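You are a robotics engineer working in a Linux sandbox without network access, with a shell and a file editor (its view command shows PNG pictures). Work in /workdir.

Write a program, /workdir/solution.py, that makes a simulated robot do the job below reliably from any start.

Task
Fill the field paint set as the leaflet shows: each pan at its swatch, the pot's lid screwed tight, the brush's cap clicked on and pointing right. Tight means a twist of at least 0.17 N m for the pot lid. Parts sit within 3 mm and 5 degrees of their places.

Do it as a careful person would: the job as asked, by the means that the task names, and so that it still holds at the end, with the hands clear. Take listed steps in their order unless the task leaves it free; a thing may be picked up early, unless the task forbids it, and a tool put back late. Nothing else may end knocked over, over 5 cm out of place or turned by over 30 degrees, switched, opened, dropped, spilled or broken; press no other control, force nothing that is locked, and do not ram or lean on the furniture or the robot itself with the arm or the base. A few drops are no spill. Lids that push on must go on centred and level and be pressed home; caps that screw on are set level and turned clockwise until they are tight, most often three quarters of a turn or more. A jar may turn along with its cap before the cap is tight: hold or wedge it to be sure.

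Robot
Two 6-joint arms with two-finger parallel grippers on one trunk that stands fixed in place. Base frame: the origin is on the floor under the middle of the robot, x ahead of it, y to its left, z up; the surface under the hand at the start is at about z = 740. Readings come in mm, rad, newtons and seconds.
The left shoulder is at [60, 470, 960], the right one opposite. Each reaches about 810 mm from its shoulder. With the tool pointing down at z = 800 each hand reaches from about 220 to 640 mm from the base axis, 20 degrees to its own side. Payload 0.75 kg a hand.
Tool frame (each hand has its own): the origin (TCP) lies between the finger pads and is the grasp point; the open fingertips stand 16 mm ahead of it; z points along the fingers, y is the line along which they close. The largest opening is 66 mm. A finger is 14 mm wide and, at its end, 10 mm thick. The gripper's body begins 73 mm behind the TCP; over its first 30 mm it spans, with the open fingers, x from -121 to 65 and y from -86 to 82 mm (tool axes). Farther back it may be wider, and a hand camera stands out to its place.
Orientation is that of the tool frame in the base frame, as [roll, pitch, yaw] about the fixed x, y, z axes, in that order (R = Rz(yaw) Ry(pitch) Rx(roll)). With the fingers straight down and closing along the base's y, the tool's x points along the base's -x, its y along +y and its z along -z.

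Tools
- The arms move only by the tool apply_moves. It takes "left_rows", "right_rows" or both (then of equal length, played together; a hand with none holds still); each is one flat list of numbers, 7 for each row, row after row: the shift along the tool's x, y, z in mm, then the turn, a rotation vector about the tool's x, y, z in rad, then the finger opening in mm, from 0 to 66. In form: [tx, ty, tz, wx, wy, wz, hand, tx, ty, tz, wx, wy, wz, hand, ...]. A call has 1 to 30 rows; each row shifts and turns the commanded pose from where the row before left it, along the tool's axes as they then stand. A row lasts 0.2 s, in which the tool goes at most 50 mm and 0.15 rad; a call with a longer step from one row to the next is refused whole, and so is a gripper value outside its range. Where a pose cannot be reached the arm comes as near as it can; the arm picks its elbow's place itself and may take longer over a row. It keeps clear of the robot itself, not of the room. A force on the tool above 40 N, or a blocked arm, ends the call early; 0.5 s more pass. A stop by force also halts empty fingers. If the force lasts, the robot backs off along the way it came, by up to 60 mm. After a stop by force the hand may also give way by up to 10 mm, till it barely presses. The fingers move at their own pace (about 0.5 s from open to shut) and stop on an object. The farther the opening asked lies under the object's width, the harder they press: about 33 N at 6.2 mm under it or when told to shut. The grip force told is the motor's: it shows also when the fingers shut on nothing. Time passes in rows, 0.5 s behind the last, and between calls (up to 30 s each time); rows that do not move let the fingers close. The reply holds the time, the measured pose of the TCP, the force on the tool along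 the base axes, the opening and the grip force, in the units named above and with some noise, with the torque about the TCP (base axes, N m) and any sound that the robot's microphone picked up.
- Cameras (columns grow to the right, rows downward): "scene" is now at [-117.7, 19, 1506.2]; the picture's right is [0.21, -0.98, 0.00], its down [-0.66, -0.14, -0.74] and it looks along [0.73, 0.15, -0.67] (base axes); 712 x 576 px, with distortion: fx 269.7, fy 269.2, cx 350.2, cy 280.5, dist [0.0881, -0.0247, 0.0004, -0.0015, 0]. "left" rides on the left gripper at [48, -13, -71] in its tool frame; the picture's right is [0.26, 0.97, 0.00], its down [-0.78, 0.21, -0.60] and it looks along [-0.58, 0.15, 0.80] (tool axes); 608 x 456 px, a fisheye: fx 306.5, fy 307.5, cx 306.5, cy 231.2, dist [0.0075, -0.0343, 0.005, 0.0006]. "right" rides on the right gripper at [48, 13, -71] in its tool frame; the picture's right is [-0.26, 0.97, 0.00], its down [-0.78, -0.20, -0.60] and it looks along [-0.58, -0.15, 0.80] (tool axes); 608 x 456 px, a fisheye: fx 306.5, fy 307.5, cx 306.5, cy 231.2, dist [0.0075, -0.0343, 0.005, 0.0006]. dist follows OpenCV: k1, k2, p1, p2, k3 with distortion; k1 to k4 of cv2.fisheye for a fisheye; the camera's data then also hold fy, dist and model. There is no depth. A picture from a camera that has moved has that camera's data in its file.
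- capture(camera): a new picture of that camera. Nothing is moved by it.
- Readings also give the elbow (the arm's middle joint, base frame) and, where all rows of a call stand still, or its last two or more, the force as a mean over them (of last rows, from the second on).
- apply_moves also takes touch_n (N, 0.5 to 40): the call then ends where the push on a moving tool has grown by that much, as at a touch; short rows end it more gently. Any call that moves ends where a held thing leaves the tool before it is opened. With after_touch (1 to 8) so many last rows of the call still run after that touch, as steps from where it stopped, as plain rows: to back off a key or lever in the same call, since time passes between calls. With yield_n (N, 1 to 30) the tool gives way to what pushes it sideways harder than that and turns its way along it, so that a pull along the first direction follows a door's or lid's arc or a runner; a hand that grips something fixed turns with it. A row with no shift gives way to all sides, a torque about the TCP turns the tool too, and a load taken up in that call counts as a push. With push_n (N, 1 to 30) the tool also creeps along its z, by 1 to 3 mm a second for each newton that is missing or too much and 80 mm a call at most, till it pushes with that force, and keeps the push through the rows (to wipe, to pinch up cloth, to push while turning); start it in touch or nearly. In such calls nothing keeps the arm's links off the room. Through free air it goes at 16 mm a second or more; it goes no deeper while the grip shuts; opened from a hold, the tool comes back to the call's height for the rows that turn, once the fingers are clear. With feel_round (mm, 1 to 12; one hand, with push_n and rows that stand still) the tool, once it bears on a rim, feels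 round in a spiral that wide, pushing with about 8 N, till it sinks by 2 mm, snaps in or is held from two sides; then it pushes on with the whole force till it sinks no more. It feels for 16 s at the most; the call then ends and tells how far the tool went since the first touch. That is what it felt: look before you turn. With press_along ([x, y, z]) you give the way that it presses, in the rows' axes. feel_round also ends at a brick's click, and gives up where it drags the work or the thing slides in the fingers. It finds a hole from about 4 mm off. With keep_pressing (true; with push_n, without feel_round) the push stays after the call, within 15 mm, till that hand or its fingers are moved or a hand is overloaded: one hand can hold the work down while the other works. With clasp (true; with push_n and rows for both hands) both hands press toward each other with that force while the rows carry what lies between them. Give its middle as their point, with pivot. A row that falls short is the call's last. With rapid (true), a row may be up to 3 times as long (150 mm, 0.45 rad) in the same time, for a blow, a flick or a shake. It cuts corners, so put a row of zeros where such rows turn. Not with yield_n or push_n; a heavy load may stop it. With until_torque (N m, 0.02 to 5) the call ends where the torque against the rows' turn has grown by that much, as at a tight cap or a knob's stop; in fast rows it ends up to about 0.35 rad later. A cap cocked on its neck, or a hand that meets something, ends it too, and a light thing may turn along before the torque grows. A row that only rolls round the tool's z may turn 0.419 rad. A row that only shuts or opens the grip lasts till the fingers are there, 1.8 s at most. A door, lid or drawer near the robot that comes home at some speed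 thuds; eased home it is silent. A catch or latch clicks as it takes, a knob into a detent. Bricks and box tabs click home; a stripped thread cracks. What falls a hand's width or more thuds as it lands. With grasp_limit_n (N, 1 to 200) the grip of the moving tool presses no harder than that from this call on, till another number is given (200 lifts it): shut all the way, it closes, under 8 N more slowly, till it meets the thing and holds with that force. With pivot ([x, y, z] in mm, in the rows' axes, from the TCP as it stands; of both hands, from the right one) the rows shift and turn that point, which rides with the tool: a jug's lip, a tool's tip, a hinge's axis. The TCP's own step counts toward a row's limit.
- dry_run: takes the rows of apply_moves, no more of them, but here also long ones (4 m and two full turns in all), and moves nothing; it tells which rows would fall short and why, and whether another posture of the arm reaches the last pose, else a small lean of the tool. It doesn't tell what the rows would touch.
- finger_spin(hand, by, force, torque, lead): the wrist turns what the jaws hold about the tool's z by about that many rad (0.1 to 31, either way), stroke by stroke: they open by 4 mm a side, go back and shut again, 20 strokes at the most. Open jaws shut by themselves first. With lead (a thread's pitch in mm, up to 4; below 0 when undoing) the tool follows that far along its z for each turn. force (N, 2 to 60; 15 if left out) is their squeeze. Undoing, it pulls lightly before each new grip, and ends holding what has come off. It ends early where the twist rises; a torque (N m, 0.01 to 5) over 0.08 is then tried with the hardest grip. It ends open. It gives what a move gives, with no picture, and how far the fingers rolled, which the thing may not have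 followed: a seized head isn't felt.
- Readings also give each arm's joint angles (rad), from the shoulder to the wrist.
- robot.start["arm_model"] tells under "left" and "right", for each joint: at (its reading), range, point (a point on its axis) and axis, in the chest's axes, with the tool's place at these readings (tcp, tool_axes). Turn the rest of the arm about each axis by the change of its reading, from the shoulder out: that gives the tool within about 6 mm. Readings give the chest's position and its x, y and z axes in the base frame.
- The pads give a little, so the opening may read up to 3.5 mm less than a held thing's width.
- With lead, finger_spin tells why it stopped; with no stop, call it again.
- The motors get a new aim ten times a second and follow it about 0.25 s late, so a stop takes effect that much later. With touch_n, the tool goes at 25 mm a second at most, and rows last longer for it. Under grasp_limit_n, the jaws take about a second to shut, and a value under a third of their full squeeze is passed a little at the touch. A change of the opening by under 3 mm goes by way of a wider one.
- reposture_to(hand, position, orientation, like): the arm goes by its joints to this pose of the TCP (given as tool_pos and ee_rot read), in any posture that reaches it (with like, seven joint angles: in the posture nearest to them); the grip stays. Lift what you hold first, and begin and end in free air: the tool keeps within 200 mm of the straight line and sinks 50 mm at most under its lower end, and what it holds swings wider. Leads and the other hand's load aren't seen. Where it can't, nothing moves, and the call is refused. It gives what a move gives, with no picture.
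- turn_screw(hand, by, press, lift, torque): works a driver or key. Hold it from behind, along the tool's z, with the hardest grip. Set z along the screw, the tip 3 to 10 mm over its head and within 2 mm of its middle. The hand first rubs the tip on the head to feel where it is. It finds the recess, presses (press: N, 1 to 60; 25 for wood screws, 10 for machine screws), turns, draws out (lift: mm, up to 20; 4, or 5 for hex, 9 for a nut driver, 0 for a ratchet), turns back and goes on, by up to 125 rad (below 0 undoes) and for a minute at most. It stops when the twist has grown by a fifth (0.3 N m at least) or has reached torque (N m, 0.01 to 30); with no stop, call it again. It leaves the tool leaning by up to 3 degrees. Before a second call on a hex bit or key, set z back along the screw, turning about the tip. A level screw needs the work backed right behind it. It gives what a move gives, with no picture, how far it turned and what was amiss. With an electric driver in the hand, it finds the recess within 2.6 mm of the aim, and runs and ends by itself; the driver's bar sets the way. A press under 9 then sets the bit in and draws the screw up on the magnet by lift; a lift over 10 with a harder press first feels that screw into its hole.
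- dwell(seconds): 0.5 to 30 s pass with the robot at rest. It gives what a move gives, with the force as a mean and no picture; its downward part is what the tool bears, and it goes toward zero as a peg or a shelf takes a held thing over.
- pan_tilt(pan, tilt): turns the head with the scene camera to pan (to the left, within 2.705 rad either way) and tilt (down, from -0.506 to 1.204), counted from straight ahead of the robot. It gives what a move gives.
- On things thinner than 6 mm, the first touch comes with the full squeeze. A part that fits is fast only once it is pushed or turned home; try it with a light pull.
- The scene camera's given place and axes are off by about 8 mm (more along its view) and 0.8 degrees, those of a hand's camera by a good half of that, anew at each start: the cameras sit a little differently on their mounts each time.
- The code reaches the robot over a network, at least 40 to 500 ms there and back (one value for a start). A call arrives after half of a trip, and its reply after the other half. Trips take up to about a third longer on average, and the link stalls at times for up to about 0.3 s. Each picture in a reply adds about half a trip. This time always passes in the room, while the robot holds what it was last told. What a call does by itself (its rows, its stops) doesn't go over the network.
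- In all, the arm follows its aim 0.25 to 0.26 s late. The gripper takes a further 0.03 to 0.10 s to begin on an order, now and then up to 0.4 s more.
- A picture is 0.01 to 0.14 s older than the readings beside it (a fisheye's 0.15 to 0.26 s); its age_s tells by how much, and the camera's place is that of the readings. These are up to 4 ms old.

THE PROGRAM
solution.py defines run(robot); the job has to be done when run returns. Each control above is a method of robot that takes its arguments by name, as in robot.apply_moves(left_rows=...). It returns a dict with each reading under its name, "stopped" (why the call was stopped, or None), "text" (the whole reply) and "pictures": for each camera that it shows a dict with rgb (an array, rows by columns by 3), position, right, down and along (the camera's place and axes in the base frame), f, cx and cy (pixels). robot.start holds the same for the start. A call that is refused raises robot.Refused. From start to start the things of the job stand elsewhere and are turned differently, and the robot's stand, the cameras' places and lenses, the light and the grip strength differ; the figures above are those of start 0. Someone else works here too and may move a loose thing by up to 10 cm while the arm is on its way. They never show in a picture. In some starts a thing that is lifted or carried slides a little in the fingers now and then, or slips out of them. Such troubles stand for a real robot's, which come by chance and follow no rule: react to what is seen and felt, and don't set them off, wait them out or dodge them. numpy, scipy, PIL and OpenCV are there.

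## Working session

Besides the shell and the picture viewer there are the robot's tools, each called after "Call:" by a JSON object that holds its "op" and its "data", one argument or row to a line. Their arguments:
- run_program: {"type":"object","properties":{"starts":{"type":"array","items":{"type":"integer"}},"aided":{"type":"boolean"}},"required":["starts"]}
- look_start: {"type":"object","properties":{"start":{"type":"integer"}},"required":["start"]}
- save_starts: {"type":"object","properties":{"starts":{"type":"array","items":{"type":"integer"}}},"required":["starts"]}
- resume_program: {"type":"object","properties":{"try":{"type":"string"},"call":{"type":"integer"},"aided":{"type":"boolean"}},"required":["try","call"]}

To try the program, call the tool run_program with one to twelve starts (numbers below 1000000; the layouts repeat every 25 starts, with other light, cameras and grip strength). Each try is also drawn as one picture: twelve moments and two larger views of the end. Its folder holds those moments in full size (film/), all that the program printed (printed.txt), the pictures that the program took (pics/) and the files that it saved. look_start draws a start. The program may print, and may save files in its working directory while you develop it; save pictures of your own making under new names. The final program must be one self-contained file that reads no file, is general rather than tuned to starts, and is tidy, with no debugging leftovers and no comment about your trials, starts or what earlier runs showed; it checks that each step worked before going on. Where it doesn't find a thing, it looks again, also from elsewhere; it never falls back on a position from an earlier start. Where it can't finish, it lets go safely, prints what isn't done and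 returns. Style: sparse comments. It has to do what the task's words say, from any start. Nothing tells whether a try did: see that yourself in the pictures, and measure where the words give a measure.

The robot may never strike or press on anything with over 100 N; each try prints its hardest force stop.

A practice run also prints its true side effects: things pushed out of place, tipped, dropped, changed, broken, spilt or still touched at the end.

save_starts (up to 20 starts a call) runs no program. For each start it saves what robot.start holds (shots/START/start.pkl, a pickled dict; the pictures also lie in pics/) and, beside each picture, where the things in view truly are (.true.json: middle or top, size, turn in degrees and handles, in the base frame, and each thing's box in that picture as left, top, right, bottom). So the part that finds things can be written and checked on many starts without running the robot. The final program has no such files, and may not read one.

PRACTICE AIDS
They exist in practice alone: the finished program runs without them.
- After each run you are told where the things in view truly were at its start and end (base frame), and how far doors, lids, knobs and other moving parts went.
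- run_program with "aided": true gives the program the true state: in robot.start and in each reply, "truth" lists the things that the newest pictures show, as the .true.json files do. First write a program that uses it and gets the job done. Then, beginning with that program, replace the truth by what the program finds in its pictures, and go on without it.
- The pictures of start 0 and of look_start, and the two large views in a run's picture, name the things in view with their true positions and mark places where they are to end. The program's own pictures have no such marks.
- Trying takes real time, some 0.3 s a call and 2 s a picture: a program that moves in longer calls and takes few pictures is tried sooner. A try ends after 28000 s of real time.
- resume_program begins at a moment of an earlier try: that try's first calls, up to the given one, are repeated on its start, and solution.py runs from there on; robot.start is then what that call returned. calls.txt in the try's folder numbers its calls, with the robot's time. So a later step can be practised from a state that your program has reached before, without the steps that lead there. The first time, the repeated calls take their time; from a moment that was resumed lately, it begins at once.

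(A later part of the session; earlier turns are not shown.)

```bash
cd /workdir/dev; ls -la . src; cat src/a_geometry.py src/b_view.py
```

```text
.:
total 1040
drwxr-xr-x 5 agent agent   4096 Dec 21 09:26 .
drwxr-xr-x 7 agent agent   4096 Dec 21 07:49 ..
drwxr-xr-x 2 agent agent   4096 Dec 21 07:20 __pycache__
-rw-r--r-- 1 agent agent 740742 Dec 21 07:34 basefit.pkl
-rw-r--r-- 1 agent agent   5956 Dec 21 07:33 basefit.py
-rw-r--r-- 1 agent agent    454 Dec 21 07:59 build.py
-rw-r--r-- 1 agent agent   2654 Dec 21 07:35 calib0.py
-rw-r--r-- 1 agent agent   1978 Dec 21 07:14 cam.py
-rw-r--r-- 1 agent agent  54158 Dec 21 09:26 core.py
-rw-r--r-- 1 agent agent   2753 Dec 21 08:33 draw.py
-rw-r--r-- 1 agent agent   1161 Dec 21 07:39 fing0.py
-rw-r--r-- 1 agent agent   3222 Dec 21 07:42 fing1.py
-rw-r--r-- 1 agent agent  89128 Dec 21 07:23 fric.pkl
-rw-r--r-- 1 agent agent    969 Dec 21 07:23 fric.py
-rw-r--r-- 1 agent agent   1123 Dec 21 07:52 fric2.py
-rw-r--r-- 1 agent agent   2090 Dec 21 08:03 hooks.py
drwxr-xr-x 2 agent agent   4096 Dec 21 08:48 img
-rw-r--r-- 1 agent agent   1250 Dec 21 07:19 kin.py
-rw-r--r-- 1 agent agent   1476 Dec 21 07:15 mot.py
-rw-r--r-- 1 agent agent    935 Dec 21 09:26 p1.py
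-rw-r--r-- 1 agent agent   1426 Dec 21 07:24 plot.py
-rw-r--r-- 1 agent agent    868 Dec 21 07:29 rect0.py
-rw-r--r-- 1 agent agent    671 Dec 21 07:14 sheet.py
drwxr-xr-x 2 agent agent   4096 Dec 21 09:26 src
-rw-r--r-- 1 agent agent   1525 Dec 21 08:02 t1.py
-rw-r--r-- 1 agent agent   1307 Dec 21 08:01 t2.py
-rw-r--r-- 1 agent agent    712 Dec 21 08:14 t3.py
-rw-r--r-- 1 agent agent    915 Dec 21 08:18 t4.py
-rw-r--r-- 1 agent agent   2263 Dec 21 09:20 t5.py
-rw-r--r-- 1 agent agent    749 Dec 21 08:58 t6.py
-rw-r--r-- 1 agent agent   1315 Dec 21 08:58 t7.py
-rw-r--r-- 1 agent agent   1723 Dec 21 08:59 t8.py
-rw-r--r-- 1 agent agent    564 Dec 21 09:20 t9.py
-rw-r--r-- 1 agent agent   1000 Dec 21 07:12 truth.py
-rw-r--r-- 1 agent agent    169 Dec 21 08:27 v1.py
-rw-r--r-- 1 agent agent    441 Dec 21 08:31 v2.py
-rw-r--r-- 1 agent agent    407 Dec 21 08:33 v3.py
-rw-r--r-- 1 agent agent   1092 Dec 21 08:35 v4.py
-rw-r--r-- 1 agent agent   2244 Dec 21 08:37 v5.py
-rw-r--r-- 1 agent agent    605 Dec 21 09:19 v6.py
-rw-r--r-- 1 agent agent   6191 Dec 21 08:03 x1.py
-rw-r--r-- 1 agent agent   1699 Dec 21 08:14 x2.py
-rw-r--r-- 1 agent agent   3519 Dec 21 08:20 x3.py
-rw-r--r-- 1 agent agent   1981 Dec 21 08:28 x4.py

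src:
total 68
drwxr-xr-x 2 agent agent  4096 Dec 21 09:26 .
drwxr-xr-x 5 agent agent  4096 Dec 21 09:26 ..
-rw-r--r-- 1 agent agent  2238 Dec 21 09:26 a_geometry.py
-rw-r--r-- 1 agent agent  9616 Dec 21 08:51 b_view.py
-rw-r--r-- 1 agent agent 12236 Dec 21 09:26 c_arm.py
-rw-r--r-- 1 agent agent  7732 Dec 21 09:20 d_base.py
-rw-r--r-- 1 agent agent 14672 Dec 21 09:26 e_things.py
-rw-r--r-- 1 agent agent  7664 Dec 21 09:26 f_scene.py
"""Fills the field paint set: pans, eraser, mixing plate, pot and lid, brush and cap.

Lengths are in mm and poses are 4x4 matrices in the robot's base frame. A hand's pose is that
of its fingertips, and a thing's pose is that of its middle.
"""
from functools import cached_property
from itertools import product

import cv2
import numpy as np
from scipy.optimize import least_squares
from scipy.spatial.transform import Rotation

DEG = np.pi / 180
UP = np.array([0.0, 0.0, 1.0])
TABLE_Z, MAT_Z, BASE_Z = 740.0, 751.0, 769.0
FIELD = (190.0, 700.0), (-480.0, 520.0)


class Trouble(Exception):
    """A step did not go as meant."""


# ---------------------------------------------------------------- geometry

def turn(vector):
    return Rotation.from_rotvec(vector).as_matrix()


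def rotvec(matrix):
    return Rotation.from_matrix(matrix[..., :3, :3]).as_rotvec()


def frame(position=(0, 0, 0), rotation=np.eye(3)):
    pose = np.eye(4)
    pose[:3, :3], pose[:3, 3] = rotation, position
    return pose


def flat(x, y, z, yaw=0.0):
    return frame((x, y, z), turn(UP * yaw))


def shifted(pose, shift):
    return frame(pose[:3, 3] + shift, pose[:3, :3])


def raised(pose, height):
    return shifted(pose, UP * height)


def carry(pose, points):
    return np.asarray(points, float) @ pose[:3, :3].T + pose[:3, 3]


def yaw_of(pose):
    return np.arctan2(pose[1, 0] - pose[0, 1], pose[0, 0] + pose[1, 1])


def tilt_of(pose):
    return np.arccos(np.clip(pose[2, 2], -1, 1))


def slant(hands):
    """How far fingers point from straight down."""
    return np.arccos(np.clip(-hands[..., 2, 2], -1, 1))


def wrap(angle, period=2 * np.pi):
    return (angle + period / 2) % period - period / 2


def unit(vector):
    return vector / (np.linalg.norm(vector, axis=-1, keepdims=True) + 1e-12)


def apart(a, b):
    return np.linalg.norm(a[:2, 3] - b[:2, 3])


def pointing(heading, lean=0.0, roll=0.0):
    """Fingers down with the camera looking toward heading; a lean swings the tips that way."""
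    return Rotation.from_euler('xyz', [roll, -lean, heading]).as_matrix() @ np.diag([-1.0, 1, -1])


def corners(size):
    return np.array(list(product((-0.5, 0.5), repeat=3))) * size


inv = np.linalg.inv
norm = np.linalg.norm


# ---------------------------------------------------------------- pictures and edge fitting

ANY, BRIGHTER, DARKER = np.zeros(3), np.full(3, 1 / 3), np.full(3, -1 / 3)


class View:
    """A hand camera's fisheye picture with the camera's pose."""

    def __init__(self, picture, pose):
        self.image = picture['rgb'].astype(np.float32)
        self.focal = np.array([picture['f'], picture['fy']])
        self.centre = np.array([picture['cx'], picture['cy']])
        self.dist = np.r_[picture['dist'][::-1], 1]
        self.pose = pose
        lit = np.zeros(self.image.shape[:2], np.uint8)
        cv2.fillConvexPoly(lit, cv2.convexHull(cv2.findNonZero((self.image.max(2) > 25).astype(np.uint8))), 1)
        self.free = self.lit = cv2.erode(lit, np.ones((9, 9)), borderValue=0)

    @property
    def eye(self):
        return self.pose[:3, 3]

    @cached_property
    def brightness(self):
        return np.percentile(self.image.max(2)[self.free > 0], 80) / 255

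    @cached_property
    def paints(self):
        return paint_masks(self.image)

    def project(self, points):
        local = (np.asarray(points, float) - self.eye) @ self.pose[:3, :3]
        radius = np.hypot(local[..., 0], local[..., 1]) + 1e-9
        angle = np.minimum(np.arctan2(radius, local[..., 2]), 1.5)
        scale = angle * np.polyval(self.dist, angle ** 2) / radius
        return local[..., :2] * scale[..., None] * self.focal + self.centre

    def rays(self, pixels):
        plane = (np.asarray(pixels, float) - self.centre) / self.focal
        angle = radius = norm(plane, axis=-1, keepdims=True)
        for _ in range(8):
            angle = radius / np.polyval(self.dist, angle ** 2)
        return np.concatenate([unit(plane) * np.sin(angle), np.cos(angle)], -1) @ self.pose[:3, :3].T

    def on_level(self, pixels, z):
        rays = self.rays(pixels)
        return self.eye + rays * (z - self.eye[2]) / np.minimum(rays[..., 2:], -0.02)

    def covers(self, points):
        """Whether points lie in the working field and are seen from near and from above."""
        points = np.atleast_2d(points)
        back = self.eye - points
        within = np.all([(points[..., i] > low) & (points[..., i] < high) for i, (low, high) in enumerate(FIELD)], 0)
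        return (within & (norm(back, axis=-1) < 310) & (unit(back)[..., 2] > 0.5)
                & (sample(self.lit, self.project(points), cv2.INTER_NEAREST) > 0))

    def without(self, solids, margin=2):
        """The mask of free pixels less the outlines of these convex solids."""
        free = self.free.copy()
        for points in solids:
            between = (points[:, None] + points[None]).reshape(-1, 3) / 2
            hull = cv2.convexHull(self.project(between).round().astype(np.int32))
            cv2.fillConvexPoly(free, hull, 0)
            cv2.polylines(free, [hull], True, 0, 2 * margin + 1)
        return free


def sample(image, pixels, mode=cv2.INTER_LINEAR):
    grid = np.asarray(pixels, np.float32)
    values = cv2.remap(image, grid.reshape(len(grid), -1, 2), None, mode)
    return values.reshape(grid.shape[:-1] + image.shape[2:])


def line(a, b, change=ANY, step=3.0, trim=1.5):
    """Edge points: place, direction, and the change of colour from the edge's left to its right."""
    a, b = np.array(a, float), np.array(b, float)
    length, way = norm(b - a), unit(b - a)
    along = np.linspace(trim, length - trim, max(2, round(length / step)))
    return np.c_[a + along[:, None] * way, np.tile(np.r_[way, change], (len(along), 1))]


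def rectangle(x, y, z, width, length, change=ANY, step=3.0, trim=1.5):
    ends = [(x + a * width / 2, y + b * length / 2, z) for a, b in ((-1, -1), (1, -1), (1, 1), (-1, 1))]
    return np.vstack([line(ends[i - 1], ends[i], change, step, trim) for i in range(4)])


def ring(x, y, z, radius, change=ANY, count=48):
    angle = np.arange(count) * 2 * np.pi / count
    cos, sin, zero = np.cos(angle), np.sin(angle), np.zeros(count)
    return np.c_[x + radius * cos, y + radius * sin, z + zero, -sin, cos, zero, np.tile(change, (count, 1))]


def outline(points, eye, rounding=0.0, change=ANY, step=2.0):
    """Edge points round a convex solid as seen from eye, with the solid on their left."""
    rays = points - eye
    ahead = unit(rays.mean(0))
    across = unit(np.cross(ahead, (0.6, 0.8, 0.01)))
    plane = rays @ np.c_[across, np.cross(across, ahead)] / (rays @ ahead)[:, None]
    ends = points[cv2.convexHull(plane.astype(np.float32), returnPoints=False)[:, 0]]
    sides = np.roll(ends, -1, 0) - ends
    starts = np.r_[0, np.cumsum(norm(sides, axis=1))]
    along = np.arange(step / 2, starts[-1], step)
    side = np.searchsorted(starts, along) - 1
    way = unit(sides[side])
    place = ends[side] + way * (along - starts[side])[:, None]
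    return np.c_[place + rounding * unit(np.cross(way, eye - place)), way, np.tile(change, (len(way), 1))]


def drum(*levels, axis=2):
    """Points of a round solid with these (height, radius) pairs."""
    return np.roll(np.vstack([ring(0, 0, z, radius, count=36)[:, :3] for z, radius in levels]), axis - 2, 1)


def edge_pixels(view, edges, pose):
    pixels = view.project(carry(pose, edges[:, :3]))
    along = unit(view.project(carry(pose, edges[:, :3] + edges[:, 3:6])) - pixels)
    return pixels, along, along[:, ::-1] * [-1, 1]


def response(steps, change):
    signed = (steps * change).sum(-1)
    return np.where(change.any(-1), signed, norm(steps, axis=-1) / np.sqrt(3))


def find_edges(view, edges, pose, reach):
    """Where the picture shows each edge point, looking up to reach pixels across it."""
    pixels, along, across = edge_pixels(view, edges, pose)
    offsets = np.arange(-reach - 1.25, reach + 1.3, 0.5)
    grid = pixels[:, None] + across[:, None] * offsets[:, None]
    profile = sum(sample(view.image, grid + along[:, None] * side) for side in (-1.5, 0, 1.5)) / 3
    steps = response(profile[:, 3:] - profile[:, :-3], edges[:, None, 6:])
    offsets = offsets[1:-4] + 0.75
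    before, here, after = steps[:, :-2], steps[:, 1:-1], steps[:, 2:]
    peaks = here * ((here >= before) & (here > after))
    best = (np.minimum(peaks, 30 + peaks / 4) * np.exp(-(offsets / (reach + 1)) ** 2)).argmax(1)
    pick = np.arange(len(edges)), best
    bend = np.minimum(before[pick] - 2 * here[pick] + after[pick], -1e-6)
    offset = offsets[best] + 0.25 * np.clip((before[pick] - after[pick]) / bend, -1, 1)
    return pixels + across * offset[:, None], across, peaks[pick]


def pose_jacobian(view, points, pose):
    """Pixels moved for a shift along, and a turn about, each of the pose's own axes."""
    pixels = view.project(carry(pose, points))
    moves = [np.tile(axis, (len(points), 1)) for axis in np.eye(3)] + [np.cross(axis, points) for axis in np.eye(3)]
    return np.stack([(view.project(carry(pose, points + move * 1e-3)) - pixels) * 1e3 for move in moves], -1)


class Fit:
    """The pose at which a model's edges lie best on a picture, held to a prior by spread."""

    def __init__(self, view, model, prior, spread, reaches, free=None, start=None, faint=4.0):
        free = view.free if free is None else free
        stiffness = np.diag(0.7 / np.square(spread))
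        self.pose = prior if start is None else start
        self.seen = self.share = self.support = self.quality = 0.0
        for reach in reaches:
            edges = model(carry(inv(self.pose), view.eye))
            seen = sample(free, view.project(carry(self.pose, edges[:, :3])), cv2.INTER_NEAREST) > 0
            edges = edges[seen]
            if len(edges) < 6:
                return
            found, across, strength = find_edges(view, edges, self.pose, reach)
            trust = np.clip(strength / faint - 0.7, 0, 1)
            slope = np.einsum('ni,nij->nj', across, pose_jacobian(view, edges[:, :3], self.pose))
            for scale in (reach / 2, reach / 3, reach / 5, reach / 6):
                miss = ((found - view.project(carry(self.pose, edges[:, :3]))) * across).sum(1)
                weight = trust / (1 + (miss / (scale + 0.2)) ** 2)
                back = inv(self.pose) @ prior
                normal = slope.T @ (slope * weight[:, None]) + stiffness
                step = np.linalg.solve(normal, slope.T @ (weight * miss) + stiffness @ np.r_[back[:3, 3], rotvec(back)])
                self.pose = self.pose @ frame(step[:3], turn(step[3:]))
        good = (np.abs(miss) < 0.9) & (strength > faint)
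        self.seen, self.share, self.support = seen.mean(), good.mean(), good.sum()
        self.quality = np.mean(trust / (1 + (miss / 0.7) ** 2))
        self.edges, self.good, self.miss, self.found = edges, good, miss, found  #dev


def sweep(view, edges, pose, moves, free=None, blur=1.5, cap=12.0):
    """Scores small moves of a pose (rows of shift and turn) by the picture's slopes on the edges."""
    free = view.free if free is None else free
    smooth = cv2.GaussianBlur(view.image, (0, 0), blur)
    slopes = [cv2.Sobel(smooth, -1, *order, scale=blur / 4) * free[..., None] for order in ((1, 0), (0, 1))]
    pixels, _, across = edge_pixels(view, edges, pose)
    grid = pixels[:, None] + np.einsum('nij,mj->nmi', pose_jacobian(view, edges[:, :3], pose), moves)
    steps = sum(sample(slopes[i], grid) * across[:, i, None, None] for i in (0, 1))
    return np.clip(response(steps, edges[:, None, 6:]), 0, cap).mean(0)


def grid_of(**spans):
    """All moves made of the given values of x, y, z and yaw."""
    axes = [spans.get(name, [0]) for name in ('x', 'y', 'z', 'roll', 'pitch', 'yaw')]
    return np.stack(np.meshgrid(*axes), -1).reshape(-1, 6).astype(float)
```

```bash
cd /workdir/dev; cat src/c_arm.py src/d_base.py
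```

```text
# ---------------------------------------------------------------- arms

TIP = frame((2.7, 0, 16.5))
OPEN = 66.0
FINGER = [np.array([(-5, 0, 0), (5, 0, 0), (-5, 2, 0), (5, 2, 0),
                    (-19, 3, -40), (13.5, 3, -40), (-19, 18, -40), (13.5, 18, -40)], float),
          np.array([(-18, 3, -38), (13, 3, -38), (-18, 24, -38), (14, 24, -38), (18, 30, -46),
                    (-30, 6, -85), (22, 6, -85), (-30, 45, -85), (22, 45, -85)], float)]
SIGHT = np.array([-np.sin(18 * DEG), 0, np.cos(18 * DEG)])
JOINTS = [0, 1, 3, 4, 5, 6]


def fingers(width):
    """The fingers as convex solids in the hand's frame."""
    return [(part + (0, width / 2, 0)) * (1, side, 1) for side in (1, -1) for part in FINGER]


def finger_edges(width):
    y, edges = width / 2 + 0.14, []
    outline = np.array([(11.25, y + 14.07, -30), (4.92, y + 1.89, 0), (4.92, y, 0), (-4.92, y, 0), (-18.84, y + 3.72, -40)])
    for side in (1, -1):
        for i in (0, 2, 3):
            edges.append(line(*(outline[i:i + 2] * (1, side, 1)), BRIGHTER * side, step=2.0, trim=1.2))
    return np.vstack(edges)


class Chain:
    """An arm's kinematics, for many postures at once."""

    def __init__(self, model, chest):
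        self.rest = np.array(model['at'])[JOINTS]
        self.range = np.array(model['range'])[JOINTS]
        self.points = np.array(model['point'])[JOINTS] + chest
        self.axes = unit(np.array(model['axis'])[JOINTS])
        self.end = frame(np.array(model['tcp']) + chest, turn(rotvec(np.array(model['tool_axes']).T))) @ TIP
        self.shoulder = self.points[1]
        self.wrist = carry(inv(self.end), self.points[4])
        self.reach = norm(self.points[2] - self.points[1]) + norm(self.points[4] - self.points[2])

    def forward(self, q):
        q = np.atleast_2d(q)
        pose = np.tile(np.eye(4), (len(q), 1, 1))
        axes, points = [], []
        for i, (axis, point) in enumerate(zip(self.axes, self.points)):
            axes.append(pose[:, :3, :3] @ axis)
            points.append(pose[:, :3, :3] @ point + pose[:, :3, 3])
            cross, angle = np.cross(np.eye(3), axis), (q[:, i] - self.rest[i])[:, None, None]
            step = np.tile(np.eye(4), (len(q), 1, 1))
            step[:, :3, :3] += np.sin(angle) * cross + (1 - np.cos(angle)) * (cross @ cross)
            step[:, :3, 3] = point - step[:, :3, :3] @ point
            pose = pose @ step
        pose = pose @ self.end
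        axes, points = np.stack(axes, 1), np.stack(points, 1)
        jacobian = np.concatenate([np.cross(axes, pose[:, None, :3, 3] - points), axes], 2)
        return pose, jacobian.transpose(0, 2, 1)

    def pose(self, q):
        return self.forward(q)[0].reshape(np.shape(q)[:-1] + (4, 4))

    def solve(self, poses, seed):
        """Joint angles for the poses, and by how much each is missed."""
        goal = np.reshape(poses, (-1, 4, 4))
        q = np.broadcast_to(seed, (len(goal), 6)).copy()
        weight = np.array([1, 1, 1, 200, 200, 200.0])
        for _ in range(40):
            pose, jacobian = self.forward(q)
            miss = np.c_[goal[:, :3, 3] - pose[:, :3, 3], rotvec(goal[:, :3, :3] @ pose[:, :3, :3].transpose(0, 2, 1))] * weight
            if np.abs(miss).max() < 0.003:
                break
            slope = (jacobian * weight[:, None]).transpose(0, 2, 1)
            step = np.linalg.solve(slope @ slope.transpose(0, 2, 1) + 4 * np.eye(6), slope @ miss[..., None])[..., 0]
            q += step / np.maximum(1, np.abs(step).max(1, keepdims=True) / 0.3)
        return q.reshape(np.shape(poses)[:-2] + (6,)), np.abs(miss).max(1)

    def stretch(self, poses):
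        wrist = poses[..., :3, :3] @ self.wrist + poses[..., :3, 3]
        return norm(wrist - self.shoulder, axis=-1)


class Arm:
    """Moves a hand to true poses, allowing for the joints' offsets and friction."""

    def __init__(self, robot, side):
        self.robot, self.side = robot, side
        self.chain = Chain(robot.start['arm_model'][side], np.array(robot.start['chest position']).round())
        self.offset = np.zeros(6)
        self.way = np.zeros(6)
        self.opening = OPEN
        self.read(robot.start)
        self.command, self.doubt = self.chain.pose(self.q + self.lag(self.q, self.way)), 1.0
        self.stated_mount = self.mount = inv(self.chain.pose(self.q)) @ self.stated(robot.start['pictures'][side])

    @staticmethod
    def stated(picture):
        axes = np.array([picture['right'], picture['down'], picture['along']]).T
        return frame(picture['position'], turn(rotvec(axes)))

    def read(self, reply):
        def get(name):
            return np.array(reply[f'{self.side}_{name}'], float)
        tool = frame(get('tool_pos'), Rotation.from_euler('xyz', get('ee_rot')).as_matrix())
        self.q = self.chain.solve(tool @ TIP, get('joint angles')[JOINTS])[0]
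        self.width = float(get('gripper_width'))
        self.force = np.array(reply.get(f'{self.side}_mean force', get('ft_force')), float)
        self.moment = get('moment')
        self.stopped = reply['stopped']
        self.reply = reply  #dev

    @property
    def pose(self):
        return self.chain.pose(self.q + self.offset)

    def lag(self, q, way):
        """How far each joint's command leads the joint while it moves the given way."""
        pose, jacobian = (value[0] for value in self.chain.forward(q))
        load = -(jacobian[2, 1] - 130 * np.cross(jacobian[3:, 1], pose[:3, 2])[2]) / 500
        sag = np.array([0, 2.4 - 29.1 * load, -4.5, 0, -1.3, 0])
        return (sag + np.array([2.2, 10 + 10.4 * load, 6, 2.5, 4, 3.3]) * way) * 1e-3

    def postures(self, poses):
        """True joint angles for the poses, with NaN where one is out of comfortable reach."""
        poses = np.reshape(poses, (-1, 4, 4))
        q = np.full((len(poses), 6), np.nan)
        near = self.chain.stretch(poses) < self.chain.reach - 7
        if near.any():
            q[near], miss = self.chain.solve(poses[near], self.chain.rest)
            q[:, 5] = wrap(q[:, 5])
            read = q[near] - self.offset
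            inside = (read > self.chain.range[:, 0] + 0.08) & (read < self.chain.range[:, 1] - 0.08)
            fine = (miss < 0.1) & inside.all(1) & (np.abs(read[:, 3]) < 1.7) & (read[:, 4] > 0.3) & (read[:, 2] > 0.12)
            q[np.flatnonzero(near)[~fine]] = np.nan
        return q

    def reaches(self, *poses):
        return not np.isnan(self.postures(np.array(poses))).any()

    def detour(self, poses):
        """A small cost for the way from here to each pose."""
        pose = self.pose
        way = norm(poses[:, :3, 3] - pose[:3, 3], axis=1) + 150 * norm(rotvec(inv(pose) @ poses), axis=1)
        return 2.5 * way / (way + 30) + way / 1000

    def path(self, q, goal, pace):
        """Joint angles from q to a pose: the wrist goes straight and the fingertips rise evenly."""
        end = self.postures(goal)[0]
        if np.isnan(end).any():
            raise Trouble(f'the {self.side} hand cannot reach {goal[:3, 3].round()}')
        start = self.chain.pose(q)
        rows = max(norm(goal[:3, 3] - start[:3, 3]) / pace, norm(rotvec(inv(start) @ goal)) / 0.14, abs(end - q)[5] / 0.16)
        ramp = min(3, int(2 * rows))
        speeds = np.r_[np.linspace(0, 1, ramp // 2 + 2)[1:-1], np.ones(max(1, int(rows))), np.linspace(1, 0, ramp + 2)[1:-1] ** 1.5]
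        share = (np.cumsum(speeds) / speeds.sum())[:, None]
        seeds = q + share * (end - q)
        poses = self.chain.pose(seeds)
        wrists = [carry(pose, self.chain.wrist) for pose in (start, goal)]
        poses[:, :3, 3] = wrists[0] + share * (wrists[1] - wrists[0]) - poses[:, :3, :3] @ self.chain.wrist
        poses[:, 2, 3] = start[2, 3] + share[:, 0] * (goal[2, 3] - start[2, 3])
        return self.chain.solve(poses, seeds)[0]

    def rows_to(self, command):
        step = inv(self.command @ inv(TIP)) @ command @ inv(TIP)
        count = int(max(norm(step[:3, 3]) / 49, norm(rotvec(step)) / 0.148)) + 1
        spin = rotvec(step) / count
        self.command = command
        return [[*(turn(-i * spin) @ step[:3, 3] / count), *spin, self.opening] for i in range(count)]

    def go(self, *steps, pace=36.0, last=None, rest=1, touching=False, **options):
        """Goes through poses; a number among them is a new opening of the fingers."""
        rows, q = [], self.q + self.offset
        first, start = self.q, self.pose  #dev
        for i, step in enumerate(steps):
            if np.isscalar(step):
                self.opening = float(np.clip(step, 0, OPEN))
                rows.append([0.0] * 6 + [self.opening])
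                continue
            for ahead in self.path(q, step, last if last and i == len(steps) - 1 else pace):
                self.way = np.clip(self.way + (ahead - q) / 1e-3, -1, 1)
                q = ahead
                rows += self.rows_to(self.chain.pose(q - self.offset + self.lag(q, self.way)))
        self.play(rows + [[0.0] * 6 + [self.opening]] * rest, **options)
        self.note('go', aim=q - self.offset, first=first, n=len(rows), options=options, touching=touching)  #dev
        if not (touching or self.stopped or np.isscalar(steps[-1])):
            self.learn_miss(self.chain.pose(q - self.offset))
        return self.stopped

    def learn_miss(self, aim):
        """Takes part of a free move's miss as an error in the believed command."""
        pose = self.chain.pose(self.q)
        self.command = frame(self.command[:3, 3] + self.doubt * (pose[:3, 3] - aim[:3, 3]),
                             turn(self.doubt * rotvec(pose @ inv(aim))) @ self.command[:3, :3])
        self.doubt = max(0.35, self.doubt / 1.7)

    def play(self, rows, **options):
        for i in range(0, len(rows), 30):
            self.read(self.robot.apply_moves(**{f'{self.side}_rows': np.ravel(rows[i:i + 30]).tolist()}, **options))
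            if self.stopped:
                self.command, self.way, self.doubt = self.chain.pose(self.q), np.zeros(6), 1.0
                break

    def viewpoint(self, point, distance, swing=0.0, lean=0.0, roll=0.0):
        """A pose in reach, as near to the one asked as may be, that has the point in clear view."""
        out = point - self.chain.shoulder
        heading = np.arctan2(out[1], out[0])
        sight = self.mount[:3, 3] * (1, 0, 1) + distance * SIGHT
        for more, share in product(np.arange(0, 56, 4) * DEG, (1, 0.6, 0.3)):
            rotation = pointing(heading + swing * share, lean + more, roll)
            pose = frame(point - rotation @ sight, rotation)
            if self.chain.stretch(pose) < self.chain.reach - 20 and self.reaches(pose):
                return pose
        raise Trouble(f'the {self.side} hand cannot look at {point.round()}')

    def look(self):
        for _ in range(3):
            picture = self.robot.capture(camera=self.side)['pictures'][self.side]
            if norm((self.chain.pose(self.q) @ self.stated_mount)[:3, 3] - picture['position']) < 5:
                break
            self.read(self.robot.dwell(seconds=0.5))
        return self.view(picture, self.q, self.width)

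    def view(self, picture, q, width):
        hand = self.chain.pose(q + self.offset)
        view = View(picture, hand @ self.mount)
        view.arm, view.picture, view.q, view.width, view.hand = self, picture, q, width, hand
        view.free = view.without([carry(hand, part) for part in fingers(width)], 3)
        return view

    def find_fingers(self, views):
        """Finds where the camera sits from the open fingers' outline, which all these views share."""
        view = View(views[0].picture, self.stated_mount)
        view.image = np.minimum(np.max([v.image for v in views], 0), 170)
        edges = finger_edges(views[0].width)
        moves = grid_of(x=np.arange(-12, 12.1, 1), y=np.arange(-12, 12.1, 1), z=np.arange(-14, 14.1, 2))
        start = frame(moves[sweep(view, edges, np.eye(4), moves, blur=2.5, cap=30).argmax(), :3])
        fit = Fit(view, lambda eye: edges, np.eye(4), (5, 5, 7, 0.004, 0.004, 0.004), (9, 6, 4, 2, 2), start=start, faint=10)
        if fit.share < 0.6:
            raise Trouble(f'the {self.side} fingers were not made out')
        self.mount = inv(fit.pose) @ self.stated_mount
        return fit


# ---------------------------------------------------------------- the paint set's base

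# Hues of the swatches from left to right; the base's x runs to the right, its z starts at its top.
HUES = {'yellow': 55, 'orange': 31, 'red': 2, 'pink': 328, 'purple': 268,
        'blue': 225, 'teal': 177, 'green': 108, 'brown': 18}
SWATCHES = np.array([((i - 4) * 23.0, 68.2, 0) for i in range(9)])
GROOVE_Y, GROOVE_END, GROOVE_WIDTH = -71.0, -18.0, 13.3
BASE_SIZE = np.array([226.0, 170.0, 18.0])
HOLLOWS = {f'{name} pan': (x, 34.0, 19.8, 30.8) for name, x in zip(HUES, SWATCHES[:, 0])}
HOLLOWS.update({'mixing plate': (-58.0, -28.0, 86.2, 49.3), 'eraser': (17.0, -28.0, 25.2, 37.2), 'pot': (76.0, -28.0, 43.2, 43.2)})
DEPTH = 5.0
STRIP_EDGES = rectangle(0, 68.2, 0, 212, 24, DARKER, step=4)
OUTER_EDGES = rectangle(0, 0, 0, *BASE_SIZE[:2], BRIGHTER, step=5)
HOLLOW_EDGES = np.vstack([ring(x, y, 0, w / 2, BRIGHTER, 36) if name == 'pot' else rectangle(x, y, 0, w, l, BRIGHTER, step=4)
                          for name, (x, y, w, l) in HOLLOWS.items()]
                         + [rectangle(47.5, GROOVE_Y, 0, 131, GROOVE_WIDTH, BRIGHTER, step=5)])
HOLLOW_EDGES = HOLLOW_EDGES[HOLLOW_EDGES[:, 0] < 112]


def on_base(base, pose):
    return (np.abs(carry(inv(base), pose[:3, 3])[:2]) < BASE_SIZE[:2] / 2).all()


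def base_edges(eye):
    facing = (np.cross(OUTER_EDGES[:, 3:6], UP) * (eye - OUTER_EDGES[:, :3])).sum(1) > 0
    return np.vstack([STRIP_EDGES, HOLLOW_EDGES, OUTER_EDGES[~facing]])


def paint_masks(image):
    """For each paint, the pixels that may be of its colour."""
    hue, saturation, value = cv2.split(cv2.cvtColor(image / 255, cv2.COLOR_RGB2HSV))
    off = {name: np.abs(wrap(hue - centre, 360)) for name, centre in HUES.items()}
    bright = value / np.percentile(value, 75)
    masks = {name: (off[name] < 22) & (saturation > 0.3) & (bright > 0.25) for name in HUES}
    masks['yellow'] = (off['yellow'] < 11) & (saturation > 0.5) & (bright > 0.6)
    masks['orange'] = (off['orange'] < 14) & (saturation > 0.6) & (bright > 0.75)
    masks['red'] = (off['red'] < 10) & (saturation > 0.6) & (bright > 0.55)
    masks['pink'] &= np.abs(wrap(hue - 322, 360)) < 24
    masks['brown'] = (off['brown'] < 13) & (saturation > 0.5) & (bright < 0.8) & (bright > 0.15)
    return masks


def blobs(mask, least):
    count, labels, stats, centres = cv2.connectedComponentsWithStats(mask.astype(np.uint8), connectivity=4)
    return ((centres[i], labels == i) for i in range(1, count) if stats[i, 4] >= least)


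def swatch_rows(view):
    """Colours that stand in a row as the swatches do: the base's rough pose, their order and pixels."""
    marks = [(i, centre) for i, name in enumerate(list(HUES)[:8]) for centre, _ in blobs(view.paints[name] & (view.free > 0), 14)]
    if len(marks) < 3:
        return []
    order, pixels = np.array([mark[0] for mark in marks]), np.array([mark[1] for mark in marks])
    places = view.on_level(pixels, BASE_Z)[:, :2]
    rows, best = [], []
    for a, b in zip(*np.nonzero(order[None] > order[:, None] + 1)):
        step = (places[b] - places[a]) / (order[b] - order[a])
        if 18 < norm(step) < 29:
            miss = norm(places - places[a] - np.outer(order - order[a], step), axis=1)
            pose = flat(*(places[a] + (4 - order[a]) * step), BASE_Z, np.arctan2(step[1], step[0])) @ frame(-SWATCHES[4])
            rows.append((np.maximum(0, 5 - miss).sum(), miss < 4, pose))
    for _, member, pose in sorted(rows, key=lambda row: -row[0]):
        if member.sum() >= 3 and all(apart(pose, other[0]) > 20 for other in best):
            best.append((pose, order[member], pixels[member]))
    return best[:2]


def base_from_swatches(view, rough, order, pixels, solids):
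    """Fits the swatches, then the edges ever farther from them."""
    def misses(x):
        moved = rough @ frame(x[:3], turn(x[3:]))
        return np.r_[(view.project(carry(moved, SWATCHES[order])) - pixels).ravel(), x[:3] / 20, x[3:] / 0.03]

    x = least_squares(misses, np.zeros(6), loss='soft_l1').x
    pose = prior = rough @ frame(x[:3], turn(x[3:]))
    spread = (10, 10, 10, 0.04, 0.04, 0.05)
    free = view.without([carry(pose, points) for points in solids], 4)
    pose = Fit(view, lambda eye: STRIP_EDGES, prior, spread, (8, 5), free).pose
    for radius in (45, 60, 80, 110, 150):
        def nearby(eye):
            edges = base_edges(eye)
            return edges[norm(edges[:, None, :3] - SWATCHES[order], axis=2).min(1) < radius]
        pose = Fit(view, nearby, prior, spread, (5, 3), free, pose).pose
    return pose


def swatches_agree(view, pose, free):
    pixels = view.project(carry(pose, SWATCHES[:8]))
    seen = sample(free, pixels, cv2.INTER_NEAREST) > 0
    hue = cv2.cvtColor(sample(view.image, pixels)[None] / 255, cv2.COLOR_RGB2HSV)[0, :, 0]
    right = np.abs(wrap(hue - list(HUES.values())[:8], 360)) < 25
    return right[seen].sum() >= 0.6 * seen.sum()


def fit_base(view, guess, solids, span):
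    """The base's pose within span of a guess, or None. Solids, in the base's frame, hide parts of it."""
    free = view.without([carry(guess, points) for points in solids], 2)
    edges = base_edges(carry(inv(guess), view.eye))
    edges = edges[sample(free, view.project(carry(guess, edges[:, :3])), cv2.INTER_NEAREST) > 0]
    if len(edges) < 60:
        return None
    steps = np.linspace(-span, span, 13)
    moves = grid_of(x=steps, y=steps, yaw=steps[::2] / 200)
    move = moves[sweep(view, edges, guess, moves, free).argmax()]
    start = guess @ frame(move[:3], turn(move[3:]))
    free = view.without([carry(start, points) for points in solids], 2)
    fit = Fit(view, base_edges, start, (10, 10, 2, 0.01, 0.01, 0.05), (4, 4, 3, 2, 2), free)
    view.last_base = fit  #dev
    if fit.support > 60 and fit.share > 0.65 and swatches_agree(view, fit.pose, free):
        return fit
    return None


def find_base(view, guess=None, solids=()):
    fit = None if guess is None else fit_base(view, guess, solids, 6.0)
    if fit is None or fit.share < 0.75:
        fits = [fit_base(view, base_from_swatches(view, *row, solids), solids, 1.0) for row in swatch_rows(view)]
        fit = max(filter(None, fits + [fit]), key=lambda f: f.support, default=None)
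    return fit


def calibrate(arms, sightings):
    """Sets joint offsets and camera turns so that the base is seen level, at its height and at rest."""
    owner = np.array([arms.index(arm) for arm, _, _ in sightings])
    joints, seen = (np.array([sighting[i] for sighting in sightings]) for i in (1, 2))
    turned = [rotvec(arm.mount @ inv(arm.stated_mount)) for arm in arms]

    def misses(x):
        poses = np.empty_like(seen)
        for i, (arm, part) in enumerate(zip(arms, x.reshape(2, 9))):
            if (owner == i).any():
                mount = frame(rotation=turn(part[6:] - turned[i])) @ arm.mount
                poses[owner == i] = arm.chain.pose(joints[owner == i] + part[:6]) @ mount @ seen[owner == i]
        yaws = np.arctan2(poses[:, 1, 0], poses[:, 0, 0])
        prior = x.reshape(2, 9) / (0.015, 0.05, 0.05, 0.05, 0.05, 0.05, 0.007, 0.007, 0.007)
        return np.r_[poses[:, :2, 2].ravel() / 0.004, (poses[:, 2, 3] - BASE_Z) / 0.7,
                     np.diff(poses[:, :2, 3], axis=0).ravel(), wrap(np.diff(yaws)) / 0.005, prior.ravel()]

    x = np.ravel([np.r_[arm.offset, spin] for arm, spin in zip(arms, turned)])
    for loss in ('soft_l1', 'cauchy'):
        x = least_squares(misses, x, loss=loss, f_scale=2.0, x_scale=0.01, max_nfev=15).x
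    residual = misses(x)  #dev
    for arm, part, spin in zip(arms, x.reshape(2, 9), turned):
        arm.offset, arm.mount = part[:6], frame(rotation=turn(part[6:] - spin)) @ arm.mount
    return residual  #dev
```

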